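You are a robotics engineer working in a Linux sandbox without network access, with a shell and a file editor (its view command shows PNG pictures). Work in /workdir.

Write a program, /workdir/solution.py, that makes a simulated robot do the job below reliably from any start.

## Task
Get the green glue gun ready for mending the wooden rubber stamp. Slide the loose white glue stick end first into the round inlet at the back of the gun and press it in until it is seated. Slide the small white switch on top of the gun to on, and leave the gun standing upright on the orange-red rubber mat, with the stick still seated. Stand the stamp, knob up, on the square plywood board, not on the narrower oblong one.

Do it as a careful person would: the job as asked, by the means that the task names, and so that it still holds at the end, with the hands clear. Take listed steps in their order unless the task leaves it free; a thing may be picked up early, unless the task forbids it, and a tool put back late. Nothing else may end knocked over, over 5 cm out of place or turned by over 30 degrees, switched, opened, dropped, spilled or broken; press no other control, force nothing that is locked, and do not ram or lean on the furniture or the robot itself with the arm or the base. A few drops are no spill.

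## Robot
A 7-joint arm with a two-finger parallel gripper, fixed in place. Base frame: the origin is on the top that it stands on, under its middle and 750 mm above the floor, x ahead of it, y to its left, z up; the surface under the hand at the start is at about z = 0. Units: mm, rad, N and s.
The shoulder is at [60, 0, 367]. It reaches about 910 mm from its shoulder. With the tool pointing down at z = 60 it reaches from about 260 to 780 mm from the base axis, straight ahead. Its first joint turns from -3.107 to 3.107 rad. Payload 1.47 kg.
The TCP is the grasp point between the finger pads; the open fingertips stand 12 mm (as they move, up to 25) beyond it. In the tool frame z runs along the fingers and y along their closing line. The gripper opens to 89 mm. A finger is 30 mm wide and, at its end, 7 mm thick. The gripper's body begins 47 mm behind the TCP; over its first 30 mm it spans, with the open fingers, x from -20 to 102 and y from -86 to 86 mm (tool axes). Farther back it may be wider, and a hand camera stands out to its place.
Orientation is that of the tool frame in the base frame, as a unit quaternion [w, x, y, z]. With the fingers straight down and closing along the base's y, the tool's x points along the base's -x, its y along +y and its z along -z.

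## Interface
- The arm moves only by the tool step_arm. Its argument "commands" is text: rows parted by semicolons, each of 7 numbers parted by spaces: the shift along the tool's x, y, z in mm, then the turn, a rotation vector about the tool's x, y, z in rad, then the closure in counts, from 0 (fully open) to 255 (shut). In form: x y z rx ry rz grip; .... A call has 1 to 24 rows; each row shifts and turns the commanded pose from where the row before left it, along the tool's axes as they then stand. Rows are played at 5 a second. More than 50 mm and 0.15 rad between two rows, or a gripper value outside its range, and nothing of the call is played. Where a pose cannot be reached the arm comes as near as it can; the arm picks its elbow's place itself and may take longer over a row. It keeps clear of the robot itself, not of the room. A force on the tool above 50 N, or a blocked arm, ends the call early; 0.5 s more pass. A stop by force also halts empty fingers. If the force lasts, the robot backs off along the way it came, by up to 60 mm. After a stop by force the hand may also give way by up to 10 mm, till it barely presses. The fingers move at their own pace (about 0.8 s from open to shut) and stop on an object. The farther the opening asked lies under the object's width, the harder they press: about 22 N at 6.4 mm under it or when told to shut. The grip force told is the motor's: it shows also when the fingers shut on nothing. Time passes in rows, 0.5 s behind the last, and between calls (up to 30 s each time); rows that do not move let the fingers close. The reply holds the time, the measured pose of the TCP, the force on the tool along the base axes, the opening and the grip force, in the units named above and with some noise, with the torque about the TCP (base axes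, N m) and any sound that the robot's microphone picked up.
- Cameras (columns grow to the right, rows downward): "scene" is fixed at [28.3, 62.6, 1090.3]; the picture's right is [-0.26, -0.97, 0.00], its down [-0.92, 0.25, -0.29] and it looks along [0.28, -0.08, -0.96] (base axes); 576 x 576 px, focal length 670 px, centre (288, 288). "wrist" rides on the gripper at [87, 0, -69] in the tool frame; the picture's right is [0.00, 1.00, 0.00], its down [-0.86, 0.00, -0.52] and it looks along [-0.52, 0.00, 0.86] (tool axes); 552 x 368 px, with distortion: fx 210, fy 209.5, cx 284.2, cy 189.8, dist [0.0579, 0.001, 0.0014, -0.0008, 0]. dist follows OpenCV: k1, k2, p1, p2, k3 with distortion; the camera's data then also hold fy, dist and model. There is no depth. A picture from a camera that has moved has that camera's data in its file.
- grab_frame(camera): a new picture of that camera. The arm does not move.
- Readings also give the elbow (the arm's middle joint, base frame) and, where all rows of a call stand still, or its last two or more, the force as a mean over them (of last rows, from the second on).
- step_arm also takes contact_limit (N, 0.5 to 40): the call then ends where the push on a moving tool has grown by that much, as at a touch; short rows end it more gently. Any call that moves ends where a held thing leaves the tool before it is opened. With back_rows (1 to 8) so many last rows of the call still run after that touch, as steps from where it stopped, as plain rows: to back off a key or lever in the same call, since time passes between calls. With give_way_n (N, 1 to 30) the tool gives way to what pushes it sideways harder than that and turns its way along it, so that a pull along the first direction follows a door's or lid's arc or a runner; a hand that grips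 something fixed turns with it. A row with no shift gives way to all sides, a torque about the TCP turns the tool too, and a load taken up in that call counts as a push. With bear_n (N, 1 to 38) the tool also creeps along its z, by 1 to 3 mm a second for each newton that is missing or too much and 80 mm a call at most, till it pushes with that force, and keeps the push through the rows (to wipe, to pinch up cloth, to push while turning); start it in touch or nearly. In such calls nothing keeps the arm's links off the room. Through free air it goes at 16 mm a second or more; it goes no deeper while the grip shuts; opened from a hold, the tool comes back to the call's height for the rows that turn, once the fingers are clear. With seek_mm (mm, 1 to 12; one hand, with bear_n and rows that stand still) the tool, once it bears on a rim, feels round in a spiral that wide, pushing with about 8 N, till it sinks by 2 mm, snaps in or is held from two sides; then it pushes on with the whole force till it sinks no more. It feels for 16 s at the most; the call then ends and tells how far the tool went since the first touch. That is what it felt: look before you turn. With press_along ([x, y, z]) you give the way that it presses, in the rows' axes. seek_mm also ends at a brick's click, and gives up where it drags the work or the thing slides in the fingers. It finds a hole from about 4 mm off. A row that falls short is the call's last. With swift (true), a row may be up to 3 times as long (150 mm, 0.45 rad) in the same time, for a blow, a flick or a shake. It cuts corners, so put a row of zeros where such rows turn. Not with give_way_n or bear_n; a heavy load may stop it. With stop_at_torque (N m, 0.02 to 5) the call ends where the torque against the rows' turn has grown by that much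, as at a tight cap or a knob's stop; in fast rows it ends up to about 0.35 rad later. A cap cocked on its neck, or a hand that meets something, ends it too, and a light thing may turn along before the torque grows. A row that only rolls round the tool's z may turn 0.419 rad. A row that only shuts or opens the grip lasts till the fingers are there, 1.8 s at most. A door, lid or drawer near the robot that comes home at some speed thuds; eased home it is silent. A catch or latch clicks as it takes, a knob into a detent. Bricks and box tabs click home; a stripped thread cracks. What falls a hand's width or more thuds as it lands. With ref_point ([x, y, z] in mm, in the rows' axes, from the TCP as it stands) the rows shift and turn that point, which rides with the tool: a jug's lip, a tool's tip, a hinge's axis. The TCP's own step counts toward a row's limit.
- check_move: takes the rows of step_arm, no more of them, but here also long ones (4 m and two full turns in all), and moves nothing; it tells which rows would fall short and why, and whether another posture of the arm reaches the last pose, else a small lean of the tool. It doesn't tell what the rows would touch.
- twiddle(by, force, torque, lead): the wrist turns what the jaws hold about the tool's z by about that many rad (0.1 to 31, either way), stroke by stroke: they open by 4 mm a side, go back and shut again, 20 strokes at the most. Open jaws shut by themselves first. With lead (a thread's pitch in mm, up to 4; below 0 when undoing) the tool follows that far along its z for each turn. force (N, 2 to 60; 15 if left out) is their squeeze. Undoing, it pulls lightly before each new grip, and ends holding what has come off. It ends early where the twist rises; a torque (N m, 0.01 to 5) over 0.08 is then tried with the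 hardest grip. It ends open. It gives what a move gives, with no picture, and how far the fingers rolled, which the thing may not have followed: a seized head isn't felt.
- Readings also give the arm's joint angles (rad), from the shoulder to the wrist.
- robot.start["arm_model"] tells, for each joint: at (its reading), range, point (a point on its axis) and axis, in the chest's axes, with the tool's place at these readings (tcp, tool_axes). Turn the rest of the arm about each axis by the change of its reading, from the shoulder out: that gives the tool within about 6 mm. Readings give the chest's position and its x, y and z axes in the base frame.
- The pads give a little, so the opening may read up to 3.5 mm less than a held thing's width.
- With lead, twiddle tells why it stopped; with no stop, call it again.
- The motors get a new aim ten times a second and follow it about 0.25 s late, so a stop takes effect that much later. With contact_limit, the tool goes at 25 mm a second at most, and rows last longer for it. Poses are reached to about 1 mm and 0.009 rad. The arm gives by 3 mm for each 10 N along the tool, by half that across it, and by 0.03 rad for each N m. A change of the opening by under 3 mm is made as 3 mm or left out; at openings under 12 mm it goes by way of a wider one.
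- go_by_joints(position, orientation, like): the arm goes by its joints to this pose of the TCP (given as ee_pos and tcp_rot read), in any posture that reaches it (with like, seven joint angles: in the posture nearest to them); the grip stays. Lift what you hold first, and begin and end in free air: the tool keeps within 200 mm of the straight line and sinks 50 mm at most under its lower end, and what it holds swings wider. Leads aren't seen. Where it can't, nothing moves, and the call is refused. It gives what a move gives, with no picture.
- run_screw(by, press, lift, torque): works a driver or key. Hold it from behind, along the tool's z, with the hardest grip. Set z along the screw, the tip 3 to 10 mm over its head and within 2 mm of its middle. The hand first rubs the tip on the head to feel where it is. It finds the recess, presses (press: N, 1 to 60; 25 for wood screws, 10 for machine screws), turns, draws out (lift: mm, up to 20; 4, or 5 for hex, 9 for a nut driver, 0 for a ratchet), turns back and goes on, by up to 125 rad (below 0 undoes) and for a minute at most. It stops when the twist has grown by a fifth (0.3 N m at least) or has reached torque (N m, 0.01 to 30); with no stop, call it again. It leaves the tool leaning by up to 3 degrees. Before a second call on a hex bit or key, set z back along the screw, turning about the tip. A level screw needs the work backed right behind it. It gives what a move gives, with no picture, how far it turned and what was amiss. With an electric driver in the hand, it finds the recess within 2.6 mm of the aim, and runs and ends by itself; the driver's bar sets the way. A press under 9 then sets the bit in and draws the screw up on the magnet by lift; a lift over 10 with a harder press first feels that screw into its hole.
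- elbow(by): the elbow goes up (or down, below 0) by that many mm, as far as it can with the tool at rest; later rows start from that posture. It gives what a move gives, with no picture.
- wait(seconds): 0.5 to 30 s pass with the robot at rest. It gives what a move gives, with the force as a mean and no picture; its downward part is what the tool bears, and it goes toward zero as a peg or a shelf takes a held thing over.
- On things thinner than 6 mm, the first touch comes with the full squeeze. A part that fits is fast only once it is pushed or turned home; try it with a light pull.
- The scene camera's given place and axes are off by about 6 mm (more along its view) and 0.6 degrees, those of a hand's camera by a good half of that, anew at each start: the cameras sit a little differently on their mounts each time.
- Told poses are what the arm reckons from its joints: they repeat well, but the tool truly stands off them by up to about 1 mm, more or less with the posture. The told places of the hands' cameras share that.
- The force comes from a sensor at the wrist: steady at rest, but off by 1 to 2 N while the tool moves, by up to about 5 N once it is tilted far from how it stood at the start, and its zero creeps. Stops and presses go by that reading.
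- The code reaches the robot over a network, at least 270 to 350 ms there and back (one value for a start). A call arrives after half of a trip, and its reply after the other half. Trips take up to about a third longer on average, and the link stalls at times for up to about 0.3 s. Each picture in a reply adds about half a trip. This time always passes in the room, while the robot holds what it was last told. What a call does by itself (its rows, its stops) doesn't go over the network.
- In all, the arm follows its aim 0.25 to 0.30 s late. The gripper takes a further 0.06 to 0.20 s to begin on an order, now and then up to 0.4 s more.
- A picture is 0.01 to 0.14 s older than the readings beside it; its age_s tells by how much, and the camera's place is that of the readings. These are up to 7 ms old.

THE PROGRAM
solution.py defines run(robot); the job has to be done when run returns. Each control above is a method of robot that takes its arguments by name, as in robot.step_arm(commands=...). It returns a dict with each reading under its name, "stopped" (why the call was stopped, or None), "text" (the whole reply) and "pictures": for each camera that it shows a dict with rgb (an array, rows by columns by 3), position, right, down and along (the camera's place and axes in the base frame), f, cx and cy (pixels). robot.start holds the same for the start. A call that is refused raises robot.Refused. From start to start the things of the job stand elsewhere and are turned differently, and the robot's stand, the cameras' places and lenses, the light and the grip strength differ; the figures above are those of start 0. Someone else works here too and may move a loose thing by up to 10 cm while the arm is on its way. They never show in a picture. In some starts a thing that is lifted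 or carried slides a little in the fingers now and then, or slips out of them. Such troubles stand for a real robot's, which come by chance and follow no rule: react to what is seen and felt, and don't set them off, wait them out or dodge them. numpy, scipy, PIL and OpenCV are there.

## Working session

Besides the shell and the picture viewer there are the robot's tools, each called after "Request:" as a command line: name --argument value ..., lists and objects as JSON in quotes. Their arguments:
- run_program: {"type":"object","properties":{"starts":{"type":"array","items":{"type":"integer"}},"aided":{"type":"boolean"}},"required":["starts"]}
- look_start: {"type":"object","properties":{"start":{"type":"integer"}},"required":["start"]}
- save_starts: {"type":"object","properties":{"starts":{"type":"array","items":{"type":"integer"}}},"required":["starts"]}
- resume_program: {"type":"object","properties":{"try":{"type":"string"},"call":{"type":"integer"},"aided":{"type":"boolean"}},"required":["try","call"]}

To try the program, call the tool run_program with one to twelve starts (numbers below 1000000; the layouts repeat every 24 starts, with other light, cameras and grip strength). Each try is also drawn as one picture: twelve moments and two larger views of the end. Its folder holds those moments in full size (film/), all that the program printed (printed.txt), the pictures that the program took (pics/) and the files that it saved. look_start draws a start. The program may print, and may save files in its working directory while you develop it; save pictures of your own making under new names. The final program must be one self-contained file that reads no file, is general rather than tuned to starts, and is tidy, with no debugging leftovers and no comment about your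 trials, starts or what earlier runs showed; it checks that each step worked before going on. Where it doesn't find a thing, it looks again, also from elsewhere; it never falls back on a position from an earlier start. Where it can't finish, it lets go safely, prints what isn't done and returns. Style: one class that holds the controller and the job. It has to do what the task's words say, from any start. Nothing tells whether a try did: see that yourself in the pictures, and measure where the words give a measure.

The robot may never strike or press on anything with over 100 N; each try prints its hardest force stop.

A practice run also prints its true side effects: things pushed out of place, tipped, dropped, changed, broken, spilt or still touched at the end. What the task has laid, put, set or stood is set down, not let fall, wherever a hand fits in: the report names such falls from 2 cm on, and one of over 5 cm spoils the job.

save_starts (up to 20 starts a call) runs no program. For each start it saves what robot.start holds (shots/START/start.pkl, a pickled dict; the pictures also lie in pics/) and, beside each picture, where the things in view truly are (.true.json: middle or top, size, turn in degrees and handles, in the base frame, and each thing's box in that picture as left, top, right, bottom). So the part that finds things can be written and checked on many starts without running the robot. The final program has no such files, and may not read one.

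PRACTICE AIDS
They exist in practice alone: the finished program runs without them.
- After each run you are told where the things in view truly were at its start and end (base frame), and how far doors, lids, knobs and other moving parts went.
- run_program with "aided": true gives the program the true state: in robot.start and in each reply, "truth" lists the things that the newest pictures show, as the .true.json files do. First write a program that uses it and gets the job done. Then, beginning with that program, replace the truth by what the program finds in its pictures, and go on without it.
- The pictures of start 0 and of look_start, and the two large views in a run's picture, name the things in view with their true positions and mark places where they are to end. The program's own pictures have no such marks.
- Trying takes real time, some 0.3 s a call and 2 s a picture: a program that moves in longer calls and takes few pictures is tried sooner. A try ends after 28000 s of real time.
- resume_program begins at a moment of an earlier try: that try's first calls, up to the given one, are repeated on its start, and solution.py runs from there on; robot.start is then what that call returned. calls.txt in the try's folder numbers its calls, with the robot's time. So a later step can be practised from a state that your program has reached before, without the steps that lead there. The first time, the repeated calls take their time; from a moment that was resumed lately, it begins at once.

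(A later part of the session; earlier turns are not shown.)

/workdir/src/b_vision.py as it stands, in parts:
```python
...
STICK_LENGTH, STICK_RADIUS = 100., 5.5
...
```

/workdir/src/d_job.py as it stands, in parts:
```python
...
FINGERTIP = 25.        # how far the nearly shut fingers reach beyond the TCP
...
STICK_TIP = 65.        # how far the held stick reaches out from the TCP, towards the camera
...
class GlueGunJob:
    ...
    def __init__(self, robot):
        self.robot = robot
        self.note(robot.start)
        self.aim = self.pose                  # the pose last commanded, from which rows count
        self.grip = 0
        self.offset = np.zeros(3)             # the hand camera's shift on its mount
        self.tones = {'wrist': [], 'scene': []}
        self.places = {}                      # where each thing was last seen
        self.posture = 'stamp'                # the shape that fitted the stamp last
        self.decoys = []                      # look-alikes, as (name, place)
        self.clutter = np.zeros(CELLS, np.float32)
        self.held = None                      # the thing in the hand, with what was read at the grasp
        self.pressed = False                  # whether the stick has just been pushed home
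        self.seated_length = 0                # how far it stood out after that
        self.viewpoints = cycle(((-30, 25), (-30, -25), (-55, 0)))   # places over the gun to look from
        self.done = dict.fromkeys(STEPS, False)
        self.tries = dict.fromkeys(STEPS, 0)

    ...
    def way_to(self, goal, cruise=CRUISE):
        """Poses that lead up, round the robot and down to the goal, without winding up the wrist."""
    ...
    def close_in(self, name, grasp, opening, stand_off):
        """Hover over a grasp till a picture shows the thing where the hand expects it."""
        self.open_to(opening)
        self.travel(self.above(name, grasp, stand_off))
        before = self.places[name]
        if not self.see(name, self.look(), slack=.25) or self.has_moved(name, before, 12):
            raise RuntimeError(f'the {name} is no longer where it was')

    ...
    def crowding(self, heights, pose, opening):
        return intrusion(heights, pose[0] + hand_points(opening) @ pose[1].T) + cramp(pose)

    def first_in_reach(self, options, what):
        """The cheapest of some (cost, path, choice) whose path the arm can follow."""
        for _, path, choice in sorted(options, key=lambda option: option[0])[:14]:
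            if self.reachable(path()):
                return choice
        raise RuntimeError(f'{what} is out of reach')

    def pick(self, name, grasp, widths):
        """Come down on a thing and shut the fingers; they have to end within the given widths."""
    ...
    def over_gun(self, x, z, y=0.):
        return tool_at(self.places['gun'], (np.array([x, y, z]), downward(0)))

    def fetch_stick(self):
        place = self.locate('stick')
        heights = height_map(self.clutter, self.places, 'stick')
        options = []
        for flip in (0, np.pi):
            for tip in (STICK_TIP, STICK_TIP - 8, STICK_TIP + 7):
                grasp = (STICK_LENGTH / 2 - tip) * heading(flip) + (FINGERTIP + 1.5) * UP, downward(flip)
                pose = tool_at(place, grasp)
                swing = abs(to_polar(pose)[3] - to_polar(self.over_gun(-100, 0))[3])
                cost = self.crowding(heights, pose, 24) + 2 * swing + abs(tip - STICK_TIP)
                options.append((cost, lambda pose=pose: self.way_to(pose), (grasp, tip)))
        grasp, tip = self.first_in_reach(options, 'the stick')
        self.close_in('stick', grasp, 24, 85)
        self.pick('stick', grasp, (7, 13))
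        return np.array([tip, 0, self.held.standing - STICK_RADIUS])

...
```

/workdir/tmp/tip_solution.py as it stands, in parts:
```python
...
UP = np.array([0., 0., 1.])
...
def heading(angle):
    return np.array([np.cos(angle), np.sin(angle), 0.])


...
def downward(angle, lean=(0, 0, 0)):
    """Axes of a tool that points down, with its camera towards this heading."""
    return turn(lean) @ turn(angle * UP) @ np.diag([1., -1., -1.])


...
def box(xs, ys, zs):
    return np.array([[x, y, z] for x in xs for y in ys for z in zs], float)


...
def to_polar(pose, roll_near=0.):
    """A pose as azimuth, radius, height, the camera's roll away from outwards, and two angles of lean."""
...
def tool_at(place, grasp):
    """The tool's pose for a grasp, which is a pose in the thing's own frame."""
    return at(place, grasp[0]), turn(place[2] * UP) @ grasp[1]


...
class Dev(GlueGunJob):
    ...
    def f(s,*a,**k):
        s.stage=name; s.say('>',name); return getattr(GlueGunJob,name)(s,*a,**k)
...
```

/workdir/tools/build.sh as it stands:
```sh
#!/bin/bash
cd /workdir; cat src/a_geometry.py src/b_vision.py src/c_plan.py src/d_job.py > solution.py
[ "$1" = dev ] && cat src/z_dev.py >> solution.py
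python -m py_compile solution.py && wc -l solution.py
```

View /workdir/tmp/f.png

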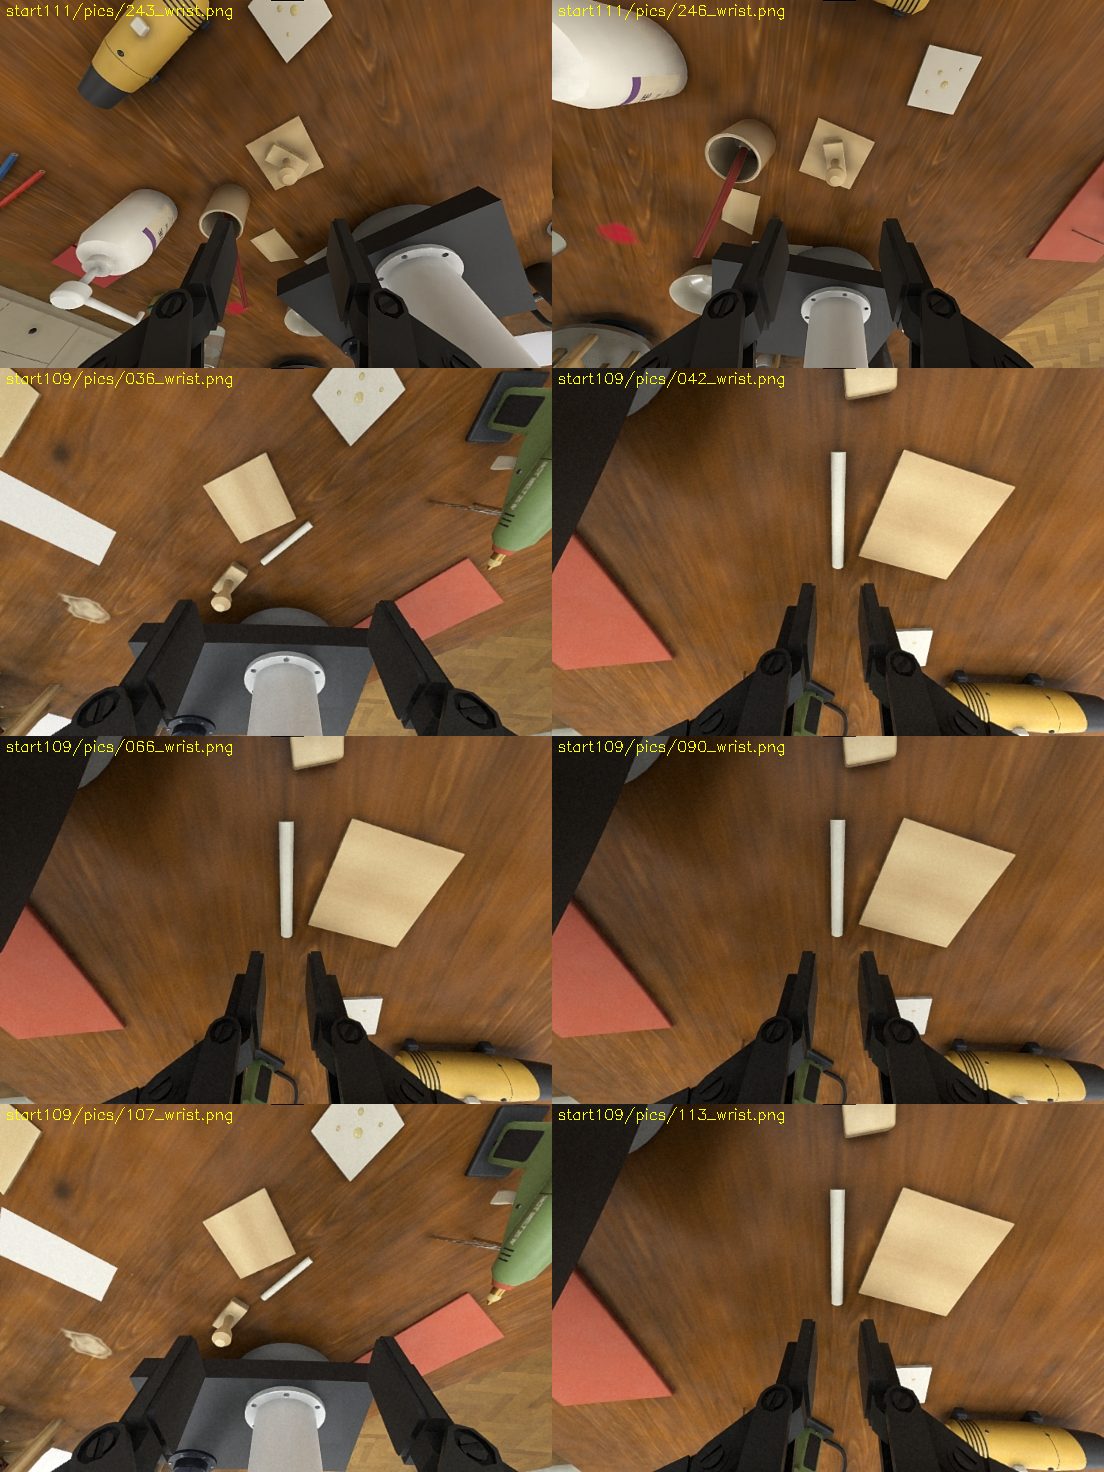

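```bash
cd /workdir; grep -h -B1 "picked stick" runs/030_*/dev.txt runs/028_*/dev.txt | grep "see" | cut -c1-120; sed -n 1,60p src/z_dev.py | cut -c1-220; cut -c1-60 runs/038_start101/calls.txt | sed -n 30,125p | paste - - - -; ls runs/038_start101/pics/*wrist.png | xargs -n1 basename | tr '\n' ' '
```

```text
[53]   see #10 stick True q=0.80 shift 1.0 err [-0.8 -0.5  0.2]
[49]   see #10 stick True q=0.86 shift 2.0 err [ 1.  -1.2 -0. ]
[56]   see #10 stick True q=0.91 shift 3.8 err [ 1.2 -1.3  0. ]
[55]   see #10 stick True q=0.93 shift 3.0 err [-1.9  0.4 -0.3]
[47]   see #10 stick True q=0.93 shift 1.5 err [ 0.3 -1.  -0.3]
[50]   see #10 stick True q=0.78 shift 0.9 err [-1.  -1.3  0. ]
[49]   see #10 stick True q=0.76 shift 0.7 err [-1.2 -0.6 -0.5]
[43]   see #10 stick True q=0.76 shift 1.1 err [0.1 0.5 0.2]
[51]   see #10 stick True q=0.75 shift 1.0 err [-0.5 -0.2  0.9]
[50]   see #10 stick True q=0.80 shift 0.6 err [-1.   0.1 -0.2]
[48]   see #10 stick True q=0.84 shift 1.0 err [-1.  -0.1  0.6]
[44]   see #10 stick True q=0.82 shift 0.5 err [-0.8 -0.2 -0.2]
[47]   see #10 stick True q=0.91 shift 1.5 err [-0.6  0.3 -0.1]
[84]   see #13 stick True q=0.88 shift 1.2 err [ 0.6 -0.2 -0.2]
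[49]   see #10 stick True q=0.71 shift 1.2 err [-1.9 -0.5  0.3]
[45]   see #10 stick True q=0.81 shift 0.1 err [-0.8 -0.7 -0.2]
[53]   see #10 stick True q=0.69 shift 1.4 err [-0.3 -1.7  0.1]
[53]   see #10 stick True q=0.79 shift 1.2 err [-0.3  0.4  0.1]
[82]   see #13 stick True q=0.89 shift 2.5 err [-0.5 -0.1  0.3]
[52]   see #10 stick True q=0.86 shift 1.4 err [ 1.4 -0.5  0. ]
[52]   see #10 stick True q=0.80 shift 2.0 err [-1.1  0.5 -0.6]
[53]   see #10 stick True q=0.83 shift 2.5 err [-1.1  0.7  0.2]
[56]   see #10 stick True q=0.95 shift 1.9 err [ 0.5  1.4 -0.1]
[48]   see #10 stick True q=0.80 shift 4.1 err [-0.4 -1.1  0.1]


import pickle, time
NAMES={'stick':'hot melt stick','gun':'glue gun','stamp':'rubber stamp','board':'plywood coaster blank','mat':'iron rest'}
class Dev(GlueGunJob):
    def __init__(s, robot):
        s.truth={}; s.log=[]; s.stage='start'; s.lines=[]; s.t0=time.time(); s.checks=0; s.path=[]
        super().__init__(robot)
    def say(s,*a,loud=False):
        line=f"[{s.reply['time']:.0f}] "+' '.join(str(np.round(x,1)) if isinstance(x,(np.ndarray,float)) else str(x) for x in a)
        s.lines.append(line)
        if loud: print(line[:200])
    def take(s,rep):
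        for t in rep.get('truth') or []: s.truth[t['name']]=t
    def note(s,rep):
        s.take(rep); r=super().note(rep); s.path.append((s.stage,rep['time'],s.pose,rep['ft_force'],rep['ft_torque'],rep['opening'],[*rep['joint angles'],*rep['elbow']],getattr(getattr(s,'held',None),'name',None)))
        extra=[l for l in rep['text'].split('\n') if l.split(':')[0] not in ('time','ee_pos','tcp_rot','ft_force','ft_torque','opening','finger_force','joint angles','elbow','chest position','chest axes','mean force','st
        if rep['stopped'] or (extra and rep['time']>0): s.say('   reply',s.pose[0],'F',rep['ft_force'],'op',rep['opening'],str(rep['stopped'])[:70],[e[:150] for e in extra])
        return r
    def true(s,n):
        t=s.truth.get(NAMES[n])
        if t is None: return None
        c=t.get('centre',t.get('top')); return np.array([c[0],c[1],np.radians(t['yaw']+(90 if n in('stick','mat') else 0)),0])
    def err(s,n):
        t=s.true(n)
        if t is None or n not in s.places: return ''
        p=s.places[n]; return np.array([*within(t,at(p,[0,0,0]))[:2],np.degrees(wrap(p[2]-t[2],SYMMETRY[n]))])
    def look(s,camera='wrist'):
        rep=s.robot.grab_frame(camera=camera); s.take(rep); picture=rep['pictures'][camera]
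        s.log.append(dict(name=s.stage,cam=camera,pic=picture,pose=s.pose,truth=dict(s.truth),opening=s.reply['opening'],offset=s.offset.copy(),places={k:v.copy() for k,v in s.places.items()},tones=list(s.tones[camera]),
        if s.held and NAMES.get(s.held.name) in s.truth:
            t=s.truth[NAMES[s.held.name]]; s.say(f'  inhand #{len(s.log)-1}',s.held.name,(np.array(t['centre'])-s.pose[0])@s.pose[1],'tilt',t.get('tilt'),'op',s.reply['opening'])
        return develop(picture, s.pose[1] @ s.offset if camera == 'wrist' else 0, s.tones[camera], s.places.get('board'))
    def see(s,n,view,*a,**k):
        before=s.places[n].copy(); ok=super().see(n,view,*a,**k); q=refine(view,n,s.places[n])[0]
        s.say(f'  see #{len(s.log)-1}',n,ok,f'q={q:.2f}','shift',float(apart(before,s.places[n])),'err',s.err(n),loud=not ok or apart(before,s.places[n])>15); return ok
    def survey(s):
        s.stage='survey'; r=super().survey(); s.say('survey offset',s.offset,*[x for n in LEAST_QUALITY for x in (n,s.err(n) if n in s.places else 'MISSING')]); return r
    def line_up(s,hold,st):
        super().line_up(hold,st); s.say(f'  line_up #{len(s.log)-1}','hold',hold,'err',s.err('gun'))
    def sight_gun(s,v):
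        d=super().sight_gun(v); s.say('    gun went',float(d)); return d
    def enter(s,hold,rise):
        ok=super().enter(hold,rise); s.say('  enter',rise,ok,'F',s.reply['ft_force'],loud=not ok); return ok
    def first_in_reach(s,options,what):
        s.checks=0; c=super().first_in_reach(options,what); s.say('  plan',what,'checks',s.checks,'cost',float(sorted(o[0] for o in options)[s.checks-1]),*(('lift',float(c[:,3].max()),float(c[:,3].mean()),'turn',float(np
    def reachable(s,path):
        s.checks+=1; return super().reachable(path)
    def pick(s,n,g,w):
        super().pick(n,g,w); s.say('  picked',n,s.reply['opening'],s.pose[0],'polar',to_polar(s.pose)[3:],'j',np.array(s.reply['joint angles']))
    def has_slid(s,outline):
        n=len(s.log); r=super().has_slid(outline)
        if len(s.log)>n:
            e=s.log[-1]; s.lines[-1]+=f" F {s.reply['ft_force']} keep {develop(e['pic'],0,list(e['tones'])).colour['green'][outline].mean():.2f}"
        if r: s.say('  slid',s.reply['opening'],s.pose[0])
        return r
    def inspect_gun(s):
        s.stage='inspect'; length,travel=super().inspect_gun(); T=s.truth; tl=None
        if NAMES['stick'] in T and NAMES['gun'] in T: tl=float(INLET_X+50-within(s.true('gun'),np.array(T[NAMES['stick']]['centre']))[0])
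        s.say('state length',length,'true',tl,'switch',travel,'true',T.get('glue gun switch',{}).get('now'),'tilt',T.get(NAMES['gun'],{}).get('tilt')); return length,travel
30 41.8 s check_move	31 43.4 s step_arm	32 43.7 s check_move	33 46.7 s step_arm
34 47.0 s grab_frame	35 48.3 s step_arm	36 50.9 s step_arm	37 52.2 s step_arm
38 53.4 s step_arm	39 54.7 s step_arm	40 56.1 s step_arm	41 57.8 s step_arm
42 58.1 s grab_frame	43 58.6 s check_move	44 62.5 s step_arm	45 62.9 s grab_frame
46 65.2 s step_arm	47 67.7 s step_arm	48 68.0 s grab_frame	49 69.4 s step_arm
50 69.7 s grab_frame	51 71.2 s step_arm	52 72.4 s step_arm	53 73.7 s step_arm
54 74.9 s step_arm	55 76.2 s step_arm	56 78.5 s step_arm	57 78.8 s grab_frame
58 80.4 s step_arm	59 80.7 s grab_frame	60 82.2 s step_arm	61 83.5 s step_arm
62 83.8 s grab_frame	63 85.2 s step_arm	64 86.5 s step_arm	65 88.7 s step_arm
66 89.0 s grab_frame	67 90.6 s step_arm	68 90.9 s grab_frame	69 92.4 s step_arm
70 92.7 s grab_frame	71 94.1 s step_arm	72 95.3 s step_arm	73 96.6 s step_arm
74 99.0 s step_arm	75 99.3 s grab_frame	76 101.0 s step_arm	77 101.3 s grab_frame
78 102.7 s step_arm	79 103.1 s grab_frame	80 104.5 s step_arm	81 105.8 s step_arm
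82 107.0 s step_arm	83 108.3 s step_arm	84 109.5 s step_arm	85 111.8 s step_arm
86 112.0 s grab_frame	87 113.7 s step_arm	88 114.0 s grab_frame	89 115.5 s step_arm
90 115.8 s grab_frame	91 117.2 s step_arm	92 118.4 s step_arm	93 120.7 s step_arm
94 121.0 s grab_frame	95 122.7 s step_arm	96 123.0 s grab_frame	97 124.4 s step_arm
98 124.7 s grab_frame	99 126.2 s step_arm	100 127.5 s step_arm	101 128.7 s step_arm
102 130.9 s step_arm	103 131.3 s grab_frame	104 132.9 s step_arm	105 133.2 s grab_frame
106 134.7 s step_arm	107 135.0 s grab_frame	108 136.4 s step_arm	109 138.7 s step_arm
110 138.9 s grab_frame	111 140.6 s step_arm	112 140.9 s grab_frame	113 142.3 s step_arm
114 142.6 s grab_frame	115 144.1 s step_arm	116 145.3 s step_arm	117 147.6 s step_arm
118 147.9 s grab_frame	119 153.8 s step_arm	120 159.4 s step_arm	121 165.1 s step_arm
122 170.7 s step_arm	123 176.4 s step_arm	124 182.0 s step_arm	125 187.7 s step_arm
000_wrist.png 006_wrist.png 010_wrist.png 014_wrist.png 017_wrist.png 021_wrist.png 024_wrist.png 031_wrist.png 035_wrist.png 041_wrist.png 051_wrist.png 054_wrist.png 058_wrist.png 061_wrist.png 069_wrist.png 072_wrist.png 075_wrist.png 080_wrist.png 083_wrist.png 085_wrist.png 091_wrist.png 093_wrist.png 096_wrist.png 104_wrist.png 106_wrist.png 109_wrist.png 114_wrist.png 116_wrist.png 118_wrist.png 124_wrist.png 126_wrist.png 129_wrist.png 132_wrist.png 134_wrist.png 137_wrist.png 141_wrist.png 167_wrist.png 170_wrist.png 176_wrist.png 186_wrist.png 189_wrist.png 192_wrist.png 194_wrist.png 199_wrist.png 201_wrist.png 209_wrist.png 222_wrist.png 235_wrist.png 238_wrist.png 242_wrist.png 245_wrist.png 250_wrist.png 255_wrist.png 258_wrist.png 260_wrist.png 262_wrist.png 264_wrist.png 266_wrist.png 268_wrist.png 270_wrist.png 273_wrist.png 275_wrist.png 277_wrist.png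 279_wrist.png 280_wrist.png 291_wrist.png 294_wrist.png 297_wrist.png 300_wrist.png 304_wrist.png 309_wrist.png 324_wrist.png 332_wrist.png 336_wrist.png 339_wrist.png 342_wrist.png 346_wrist.png 
```

```bash
cd /workdir; python3 - <<'EOF'
import cv2,glob,numpy as np
ns=('051','058','061','069','075','083','093','106','116','126','141','186','189','192','194')
ims=[]
for n in ns:
    im=cv2.imread(f'runs/038_start101/pics/{n}_wrist.png')[40:260,215:355]
    im=cv2.resize(im,None,fx=2,fy=2,interpolation=cv2.INTER_CUBIC); ims.append(cv2.putText(im,n,(5,15),0,.5,(0,255,255),1))
cv2.imwrite('tmp/f.png',np.vstack([np.hstack(ims[i:i+5]) for i in range(0,15,5)]))
EOF
```

```text
(no output)
```

View /workdir/tmp/f.png

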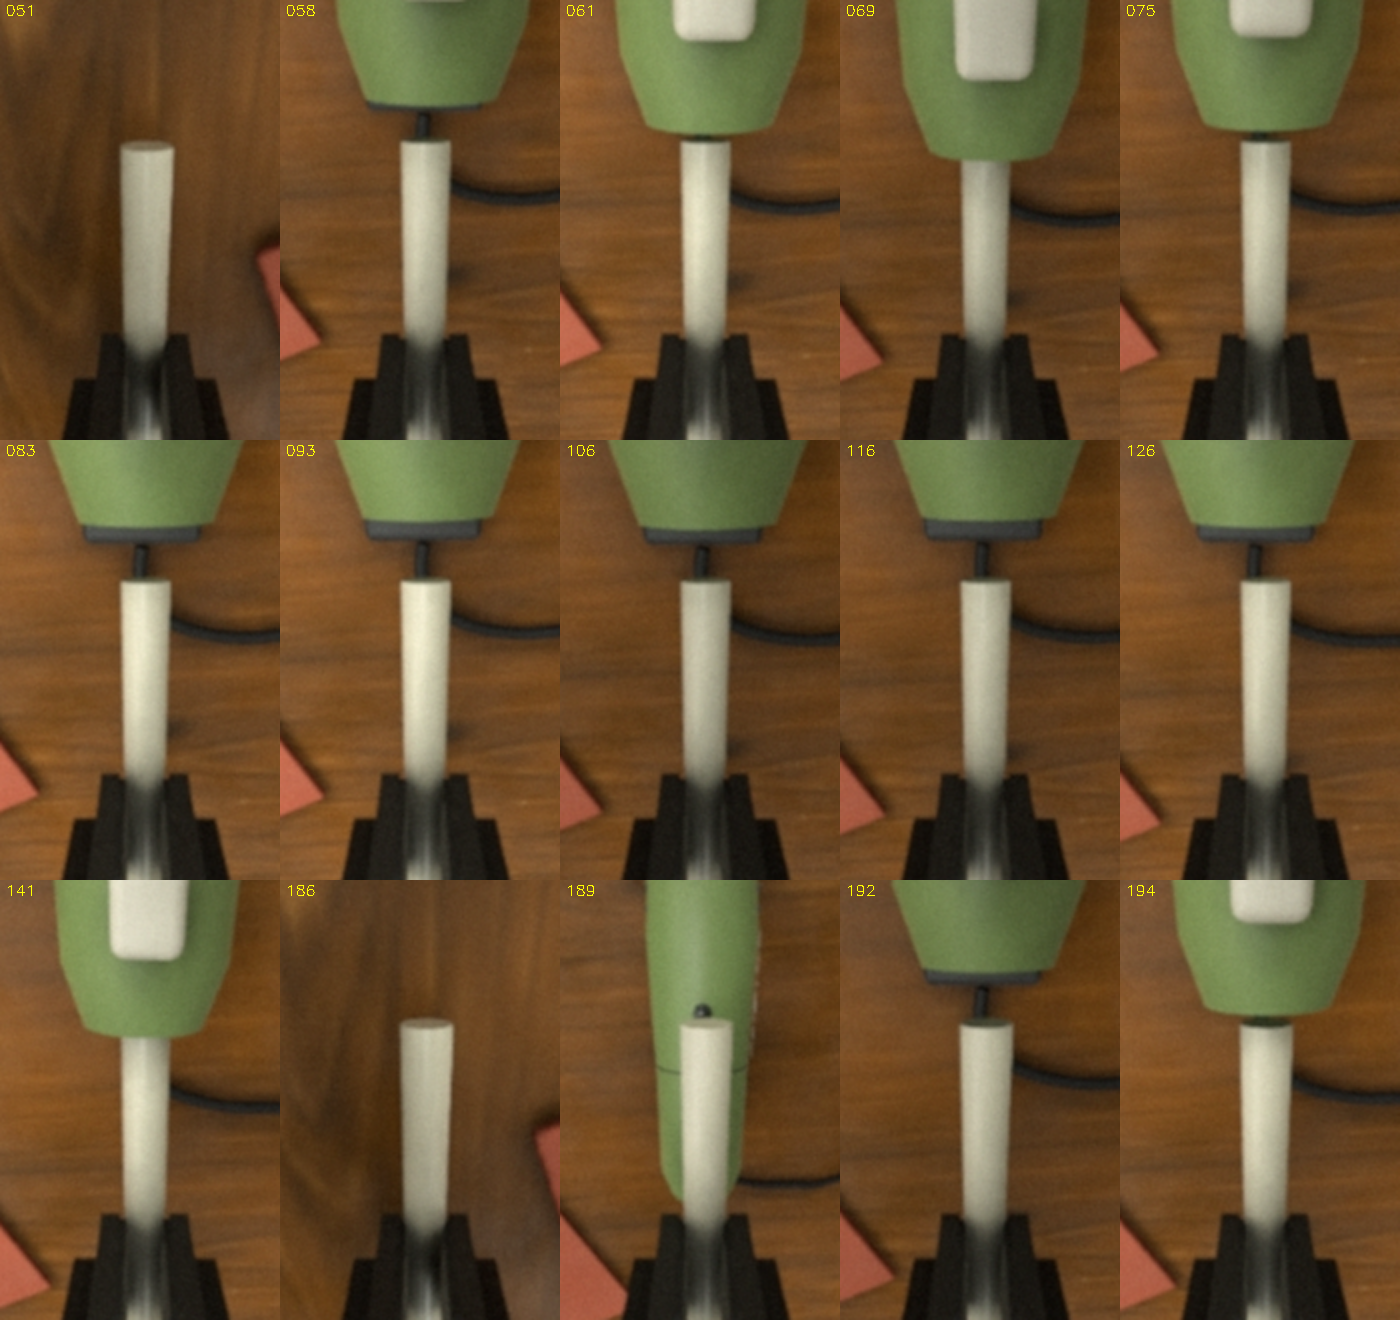

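```bash
cd /workdir; python3 - <<'EOF'
p='src/d_job.py'
s=open(p).read()
old=s[s.index("        options = []\n        for flip in (0, np.pi):\n            for tip in"):s.index("        return np.array([tip, 0, self.held.standing - STICK_RADIUS])")]
new='''        fingertips = box((-17, -6, 6, 17), (-23, -20, -17, 17, 20, 23), [FINGERTIP])
        options = []
        for flip, tip in product((0, np.pi), (STICK_TIP, STICK_TIP - 8, STICK_TIP + 7)):
            grasp = (STICK_LENGTH / 2 - tip) * heading(flip) + (FINGERTIP + 1.5) * UP, downward(flip)
            pose = tool_at(place, grasp)
            swing = abs(to_polar(pose)[3] - to_polar(self.over_gun(-100, 0))[3])
            cost = self.crowding(heights, pose, 20) + sum(map(self.ground, pose[0] + fingertips @ pose[1].T))
            cost += 2 * swing + abs(tip - STICK_TIP) + 12 * self.misses.count((flip, tip))
            options.append((cost, lambda pose=pose: self.way_to(pose), (grasp, flip, tip)))
        grasp, flip, tip = self.first_in_reach(options, 'the stick')
        self.close_in('stick', grasp, 20, 85)
        self.misses.append((flip, tip))
        self.pick('stick', grasp, (7, 13))
        self.misses.clear()
'''
s=s.replace(old,new)
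s=s.replace("""        self.pressed = False                  #""","""        self.misses = []                      # grasps of the stick that have come to nothing
        self.pressed = False                  #""")
open(p,'w').write(s)
EOF
tools/build.sh dev; python3 - <<'EOF'
import cv2,glob,numpy as np
fs=sorted(glob.glob('/workdir/runs/038_start108/pics/*wrist.png'))[7:13]
ims=[cv2.putText(cv2.imread(p),p[-13:],(5,15),0,.5,(0,255,255),1) for p in fs]
cv2.imwrite('/workdir/tmp/f.png',np.vstack([np.hstack(ims[i:i+2]) for i in range(0,6,2)]))
EOF
```

```text
1285 solution.py
```

Request:
run_program --starts '[109,13,37,24,25]' --aided true

```text
start 109: the program ran to its end; ended at 369 s after 249 calls; force stops 0; side effects: none; picture: runs/039_start109/film.png
truly, at the start (base frame, mm): hot melt stick middle [247.0, 7.0, 5.0], turned -135.0 degrees; glue gun inlet top [379.0, -219.0, 95.0], turned 147.0 degrees; glue gun switch middle [415.0, -221.0, 117.0], slid to 0.0 (shut 0.0, open 9.0); rubber stamp middle [178.0, 98.0, 38.0], turned 143.0 degrees; plywood coaster blank middle [309.0, 57.0, 3.0], turned 28.0 degrees; glue gun middle [360.0, -219.0, 56.0], turned 178.0 degrees; iron rest top [99.0, -246.0, 6.0], turned -131.0 degrees; flat paste brush middle [477.0, 230.0, 87.0], turned 45.0 degrees; dryer switch middle [576.0, -18.0, 58.0], slid to 0.0 (shut 0.0, open 9.0); glue pump middle [627.0, 264.0, 166.0], slid to -0.0 (shut 0.0, open 13.0); glue drip tile middle [433.0, -62.0, 3.0], turned 49.0 degrees; brush pot middle [495.0, 212.0, 40.0], turned 45.0 degrees; craft dryer middle [594.0, 0.0, 27.0], turned 45.0 degrees; glue gun trigger middle [372.0, -219.0, 56.0], slid to -0.0 (shut 0.0, open 13.0)
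truly, at the end (base frame, mm): hot melt stick middle [157.0, -288.0, 100.0], turned -127.0 degrees; glue gun inlet top [116.0, -259.0, 101.0], turned -71.0 degrees; glue gun switch middle [138.0, -274.0, 123.0], slid to 9.0 (shut 0.0, open 9.0); rubber stamp middle [309.0, 58.0, 43.0], turned 116.0 degrees; plywood coaster blank middle [309.0, 57.0, 3.0], turned 28.0 degrees; glue gun middle [101.0, -248.0, 62.0], turned 145.0 degrees; silicone iron rest middle [99.0, -246.0, 3.0], turned -131.0 degrees
truly, parts that move: glue gun switch slides from 0 (shut) to 9 (open) mm: 0 at the start, 0 to 9 on the way, 9 at the end; dryer switch slides from 0 (shut) to 9 (open) mm: 0 at the start, 0 to 0 on the way, 0 at the end; glue pump slides from 0 (shut) to 13 (open) mm: -0 at the start, -0 to -0 on the way, -0 at the end; glue gun trigger slides from 0 (shut) to 13 (open) mm: -0 at the start, -0 to -0 on the way, -0 at the end
Setback: the gun has slid in the fingers.
The job is done.

start 13: the program ran to its end; ended at 322 s after 219 calls; force stops 0; side effects: none; picture: runs/039_start13/film.png
truly, at the start (base frame, mm): hot melt stick middle [247.0, 7.0, 5.0], turned -135.0 degrees; glue gun inlet top [379.0, -219.0, 95.0], turned 147.0 degrees; glue gun switch middle [415.0, -221.0, 117.0], slid to 0.0 (shut 0.0, open 9.0); rubber stamp middle [178.0, 98.0, 38.0], turned 143.0 degrees; plywood coaster blank middle [309.0, 57.0, 3.0], turned 28.0 degrees; glue gun middle [360.0, -219.0, 56.0], turned 178.0 degrees; iron rest top [99.0, -246.0, 6.0], turned -131.0 degrees; flat paste brush middle [477.0, 230.0, 87.0], turned 45.0 degrees; glue pump middle [627.0, 264.0, 166.0], slid to -0.0 (shut 0.0, open 13.0); brush pot middle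 [495.0, 212.0, 40.0], turned 45.0 degrees
truly, at the end (base frame, mm): hot melt stick middle [152.0, -292.0, 100.0], turned -130.0 degrees; glue gun inlet top [113.0, -260.0, 101.0], turned -155.0 degrees; glue gun switch middle [134.0, -276.0, 123.0], slid to 9.0 (shut 0.0, open 9.0); rubber stamp middle [308.0, 56.0, 43.0], turned 115.0 degrees; plywood coaster blank middle [309.0, 57.0, 3.0], turned 28.0 degrees; glue gun middle [98.0, -248.0, 62.0], turned 142.0 degrees; iron rest top [99.0, -246.0, 6.0], turned -131.0 degrees; silicone iron rest middle [99.0, -246.0, 3.0], turned -131.0 degrees
truly, parts that move: glue gun switch slides from 0 (shut) to 9 (open) mm: 0 at the start, 0 to 9 on the way, 9 at the end; glue pump slides from 0 (shut) to 13 (open) mm: -0 at the start, -0 to -0 on the way, -0 at the end; dryer switch slides from 0 (shut) to 9 (open) mm: 0 at the start, 0 to 0 on the way, 0 at the end; glue gun trigger slides from 0 (shut) to 13 (open) mm: -0 at the start, -0 to -0 on the way, -0 at the end
The job is done.

start 37: the program ran to its end; ended at 305 s after 208 calls; force stops 0; side effects: none; picture: runs/039_start37/film.png
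truly, at the start (base frame, mm): hot melt stick middle [247.0, 7.0, 5.0], turned -135.0 degrees; glue gun inlet top [379.0, -219.0, 95.0], turned 147.0 degrees; glue gun switch middle [415.0, -221.0, 117.0], slid to 0.0 (shut 0.0, open 9.0); rubber stamp middle [178.0, 98.0, 38.0], turned 143.0 degrees; plywood coaster blank middle [309.0, 57.0, 3.0], turned 28.0 degrees; glue gun middle [360.0, -219.0, 56.0], turned 178.0 degrees; iron rest top [99.0, -246.0, 6.0], turned -131.0 degrees; flat paste brush middle [477.0, 230.0, 87.0], turned 45.0 degrees; glue pump middle [627.0, 264.0, 166.0], slid to -0.0 (shut 0.0, open 13.0); brush pot middle [495.0, 212.0, 40.0], turned 45.0 degrees; dryer switch middle [576.0, -18.0, 58.0], slid to 0.0 (shut 0.0, open 9.0); glue drip tile middle [433.0, -62.0, 3.0], turned 49.0 degrees
truly, at the end (base frame, mm): hot melt stick middle [160.0, -297.0, 100.0], turned -130.0 degrees; glue gun inlet top [121.0, -265.0, 101.0], turned -53.0 degrees; glue gun switch middle [142.0, -282.0, 123.0], slid to 9.0 (shut 0.0, open 9.0); rubber stamp middle [309.0, 59.0, 43.0], turned 115.0 degrees; plywood coaster blank middle [309.0, 57.0, 3.0], turned 28.0 degrees; glue gun middle [106.0, -253.0, 62.0], turned 140.0 degrees; silicone iron rest middle [99.0, -246.0, 3.0], turned -131.0 degrees
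truly, parts that move: glue gun switch slides from 0 (shut) to 9 (open) mm: 0 at the start, 0 to 9 on the way, 9 at the end; glue pump slides from 0 (shut) to 13 (open) mm: -0 at the start, -0 to -0 on the way, -0 at the end; dryer switch slides from 0 (shut) to 9 (open) mm: 0 at the start, 0 to 0 on the way, 0 at the end; glue gun trigger slides from 0 (shut) to 13 (open) mm: -0 at the start, -0 to -0 on the way, -0 at the end
The job is done.

start 24: the program ran to its end; ended at 317 s after 213 calls; force stops 0; side effects: none; picture: runs/039_start24/film.png
truly, at the start (base frame, mm): hot melt stick middle [318.0, 78.0, 5.0], turned -135.0 degrees; glue gun inlet top [472.0, -164.0, 95.0], turned 120.0 degrees; glue gun switch middle [507.0, -173.0, 117.0], slid to 0.0 (shut 0.0, open 9.0); rubber stamp middle [154.0, 327.0, 38.0], turned 56.0 degrees; plywood coaster blank middle [479.0, 204.0, 3.0], turned 72.0 degrees; glue gun middle [454.0, -159.0, 56.0], turned 165.0 degrees; iron rest top [187.0, -189.0, 6.0], turned 43.0 degrees; flat paste brush middle [547.0, 301.0, 87.0], turned 45.0 degrees; glue pump middle [698.0, 335.0, 166.0], slid to -0.0 (shut 0.0, open 13.0); brush pot middle [566.0, 283.0, 40.0], turned 45.0 degrees; plywood offcut middle [470.0, 399.0, 2.0], turned 131.0 degrees; glue pump bottle middle [707.0, 325.0, 67.0], turned -135.0 degrees; dryer switch middle [647.0, 53.0, 58.0], slid to 0.0 (shut 0.0, open 9.0); blank gift card middle [332.0, 403.0, 0.0], its own corners [[324.0, 329.0, 0.0], [400.0, 431.0, 0.0], [340.0, 477.0, 0.0], [263.0, 375.0, 0.0]], 100% lying open
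truly, at the end (base frame, mm): hot melt stick middle [259.0, -239.0, 100.0], turned 58.0 degrees; glue gun inlet top [216.0, -212.0, 101.0], turned -72.0 degrees; glue gun switch middle [239.0, -227.0, 123.0], slid to 9.0 (shut 0.0, open 9.0); rubber stamp middle [480.0, 206.0, 43.0], turned 6.0 degrees; plywood coaster blank middle [479.0, 204.0, 3.0], turned 72.0 degrees; glue gun middle [200.0, -202.0, 62.0], turned 147.0 degrees; iron rest top [187.0, -189.0, 6.0], turned 43.0 degrees; silicone iron rest middle [187.0, -189.0, 3.0], turned 43.0 degrees
truly, parts that move: glue gun switch slides from 0 (shut) to 9 (open) mm: 0 at the start, 0 to 9 on the way, 9 at the end; glue pump slides from 0 (shut) to 13 (open) mm: -0 at the start, -0 to -0 on the way, -0 at the end; dryer switch slides from 0 (shut) to 9 (open) mm: 0 at the start, 0 to 0 on the way, 0 at the end; glue gun trigger slides from 0 (shut) to 13 (open) mm: -0 at the start, -0 to -0 on the way, -0 at the end
Setback: the arm stopped short: out of reach.
The job is done.

start 25: the program ran to its end; ended at 406 s after 290 calls; force stops 0; side effects: none; picture: runs/039_start25/film.png
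truly, at the start (base frame, mm): hot melt stick middle [220.0, 280.0, 5.0], turned -90.0 degrees; glue gun inlet top [420.0, 196.0, 95.0], turned -26.0 degrees; glue gun switch middle [455.0, 185.0, 117.0], slid to 0.0 (shut 0.0, open 9.0); rubber stamp middle [84.0, 427.0, 38.0], turned -9.0 degrees; plywood coaster blank middle [256.0, 376.0, 3.0], turned -151.0 degrees; glue gun middle [402.0, 201.0, 56.0], turned 162.0 degrees; iron rest top [350.0, -36.0, 6.0], turned -152.0 degrees; flat paste brush middle [224.0, 600.0, 87.0], turned 90.0 degrees
truly, at the end (base frame, mm): hot melt stick middle [397.0, -84.0, 100.0], turned -137.0 degrees; glue gun inlet top [364.0, -47.0, 101.0], turned -47.0 degrees; glue gun switch middle [382.0, -67.0, 123.0], slid to 9.0 (shut 0.0, open 9.0); rubber stamp middle [258.0, 376.0, 43.0], turned -37.0 degrees; plywood coaster blank middle [256.0, 376.0, 3.0], turned -151.0 degrees; glue gun middle [350.0, -33.0, 62.0], turned 133.0 degrees; silicone iron rest middle [350.0, -36.0, 3.0], turned -152.0 degrees
truly, parts that move: glue gun switch slides from 0 (shut) to 9 (open) mm: 0 at the start, 0 to 9 on the way, 9 at the end; dryer switch slides from 0 (shut) to 9 (open) mm: 0 at the start, 0 to 0 on the way, 0 at the end; glue pump slides from 0 (shut) to 13 (open) mm: -0 at the start, -0 to -0 on the way, -0 at the end; glue gun trigger slides from 0 (shut) to 13 (open) mm: -0 at the start, -0 to -0 on the way, -0 at the end
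Setback: the fingers have missed the stick.
[78]   see #12 stick True q=0.78 shift 96.1 err [-2.6 -0.6  0.5]
Setback: the stick is out of reach.
Setback: the stick is out of reach.
Setback: the stamp has slipped out of the fingers.
The job is done.
```

```bash
cd /workdir; cut -c1-260 runs/039_start25/dev.txt | head -60; echo; grep -B8 -A6 Setback runs/039_start24/dev.txt | cut -c1-330; grep -h "picked stick\|plan the stick" runs/039_*/dev.txt | cut -c1-200
```

```text
[1]   unwind [ 1.1 -0.4  0.1  2.2  0.1  1.4 -2. ]
[22] survey offset [ 4.4 -0.7  0.2] gun [ 0.4 -1.3  0.1] mat [-2.2  1.6  0.9] board [ 1.6  0.1 -0. ] stick [-1.5  0.4  0.4] stamp [-0.9 -0.2  0.2]
[37]   see #8 gun True q=0.86 shift 0.8 err [ 0.2 -0.6 -0. ]
[37] state length None true -222.5 switch 0.8 true 0.0 tilt 0
[37] > insert_stick
[42]   see #9 stick True q=0.73 shift 0.8 err [-0.9  0.9  0.5]
[42]   plan the stick checks 1 cost 0.6
[51]   see #10 stick True q=0.68 shift 1.6 err [0.5 0.1 0.4]
!!! Setback: the fingers have missed the stick.
[60] > recover
[60]   unwind [ 1.6  0.5 -0.4  2.6  1.1  0.2 -2.9]
[73]   see #11 gun True q=0.87 shift 0.5 err [ 0.5 -1.   0.4]
[73] state length None true -311.6 switch 0.8 true 0.0 tilt 0
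[73] > insert_stick
[78]   see #12 stick True q=0.78 shift 96.1 err [-2.6 -0.6  0.5]
!!! Setback: the stick is out of reach.
[78] > recover
[78]   unwind [ 1.3 -0.2 -0.2  2.6 -0.1  0.8  0.1]
[90]   see #13 gun True q=0.98 shift 0.6 err [ 0.4 -0.4  0.2]
[90] state length None true -311.6 switch 0.8 true 0.0 tilt 0
[90] > insert_stick
[95]   see #14 stick True q=0.57 shift 1.6 err [-1.2  0.   0.3]
!!! Setback: the stick is out of reach.
[95] > recover
[95]   unwind [ 1.4 -0.3 -0.   2.7 -0.   0.8  0. ]
[106]   see #15 gun True q=0.87 shift 0.4 err [ 0.3 -0.  -0.1]
[106] state length None true -311.6 switch 1.1 true 0.0 tilt 0
[106] > insert_stick
[110]   see #16 stick True q=0.59 shift 0.3 err [-1.4  0.3  1. ]
[110]   plan the stick checks 1 cost 14.4
[118]   see #17 stick True q=0.50 shift 1.2 err [-0.4 -0.4 -0. ]
[128]   picked stick 10.8 [148.3 281.4  26. ] polar [1.9 0.  0. ] j [ 1.4  0.4  0.   2.8  0.7 -0.  -2.4]
[130]   inhand #18 stick [21.7 -0.5 20.3] tilt 90 op 10.5
[130]     hold q=0.54 [72.6 -0.3 20.5]
[130]     hold q=0.54 [72.6 -0.4 20.5]
[130]     hold q=0.55 [72.6 -0.3 20.5]
[134]   inhand #19 stick [22.7 -0.3 20.3] tilt 90 op 10.5
[134]   see #19 gun True q=0.82 shift 1.0 err [ 1.1 -0.5  0.1]
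[140]   inhand #20 stick [22.5 -0.5 20.5] tilt 90 op 10.5
[140]     hold q=0.56 [73.2 -0.2 20.5]
[140]     gun went -0.1
[140]   line_up #20 hold [73.2 -0.2 20.5] err [ 1.  -0.4  0.1]
[142]   inhand #21 stick [22.1  0.3 20.6] tilt 90 op 10.5
[142]     hold q=0.46 [73.2  0.2 20.5]
[142]     gun went 0.1
[142]   line_up #21 hold [73.2  0.2 20.5] err [ 1.1 -0.5  0.1]
[152]   inhand #22 stick [21.6  0.4 20. ] tilt 90 op 10.5
[152]     gun went 0.5
[152]   enter (0, 0.2) True F [0.0, -0.4, 0.0]
[156]   inhand #23 stick [21.8  0.5 20.5] tilt 90 op 10.5
[156]     gun went -0.9
[165]   see #24 gun True q=0.84 shift 0.5 err [ 0.5 -1.   0.2]
[165] state length 44.8 true 47.4 switch 0.6 true 0.0 tilt 0
[165] > press_stick
[186]   see #25 gun True q=0.96 shift 3.2 err [ 0.2 -0.1  0.6]
[186] state length 41.9 true 44.6 switch 0.7 true 0.0 tilt 0
[186] > wipe_switch
[198]    reply [450.6 186.8 144.4] F [-0.5, -0.5, 0.6] op 0.0 stopped in row 9: the force on the tool changed by as much as was aske []
[209]   see #26 gun True q=0.85 shift 0.3 err [0.5 0.  0.5]
[209] state length 42.0 true 44.3 switch 9.2 true 9.0 tilt 0

[236]   picked stamp 27.2 [153.  327.   78.6] polar [-2.4  0.   0. ] j [-0.9 -0.3  2.4  2.7  0.8  0.3  1.8]
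[236]   plan the way to the board checks 1 cost 16.3 lift 24.0 24.0 turn -48.9 from [153.5 327.3] mid [297.7 253.4] to [478.8 205.8]
[260]   inhand #44 stamp [-0.6 -1.  40.1] tilt 1 op 27.2
[260]   see #44 board True q=0.89 shift 0.8 err [ 0.8  0.6 -0.2]
[269] > stand_stamp
[274]   see #45 board True q=1.00 shift 1.0 err [ 1.9  0.8 -0.1]
[285]   see_stamp #48 True stamp top [0.73, 0.71, 0.77] [4.801e+02 2.082e+02 1.000e-01 5.000e+00] [480.0, 206.0, 43.0] 0
[295]    reply [ 278.6 -224.2  238.3] F [-0.1, -0.5, 0.2] op 52.7 None ['out of reach, approached as far as the arm can: row 5 (row 5: joint 1, 7 at its end (1 is at the shoulder); short by 4.0 mm and 0.035 rad)']
!!! Setback: the arm stopped short: out of reach.
[295] > recover
[295]   unwind [-3.1  0.6  2.3  2.7 -0.6  1.   3.1]
[311]   see #49 gun True q=0.88 shift 0.3 err [ 0.1  0.7 -0.3]
[311] state length 41.5 true 44.6 switch 9.3 true 9.0 tilt 0
[311] > recover
[311]   unwind [-1.5 -0.6  0.5  2.8  0.4  0.9  2.4]
[42]   plan the stick checks 1 cost 46.3
[58]   picked stick 10.4 [265.3  -9.6  26.9] polar [ 2.4 -0.   0. ] j [ 1.5 -0.8 -2.1  2.9 -1.9  0.7 -1.2]
[41]   plan the stick checks 1 cost 45.0
[59]   picked stick 10.8 [258.9  -3.3  26.4] polar [ 2.4 -0.   0. ] j [ 1.5 -0.8 -2.1  2.9 -1.9  0.7 -1.2]
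[43]   plan the stick checks 1 cost 3.8
[57]   picked stick 10.9 [306.2  87.9  26.3] polar [-1.1 -0.   0. ] j [ 0.4  0.4 -0.   2.9 -0.1 -0.1  1.2]
[42]   plan the stick checks 1 cost 0.6
[110]   plan the stick checks 1 cost 14.4
[128]   picked stick 10.8 [148.3 281.4  26. ] polar [1.9 0.  0. ] j [ 1.4  0.4  0.   2.8  0.7 -0.  -2.4]
[41]   plan the stick checks 1 cost 45.4
[56]   picked stick 10.5 [262.5  -8.   26.8] polar [ 2.4 -0.  -0. ] j [ 1.5 -0.8 -2.1  2.9 -1.9  0.7 -1.2]
```

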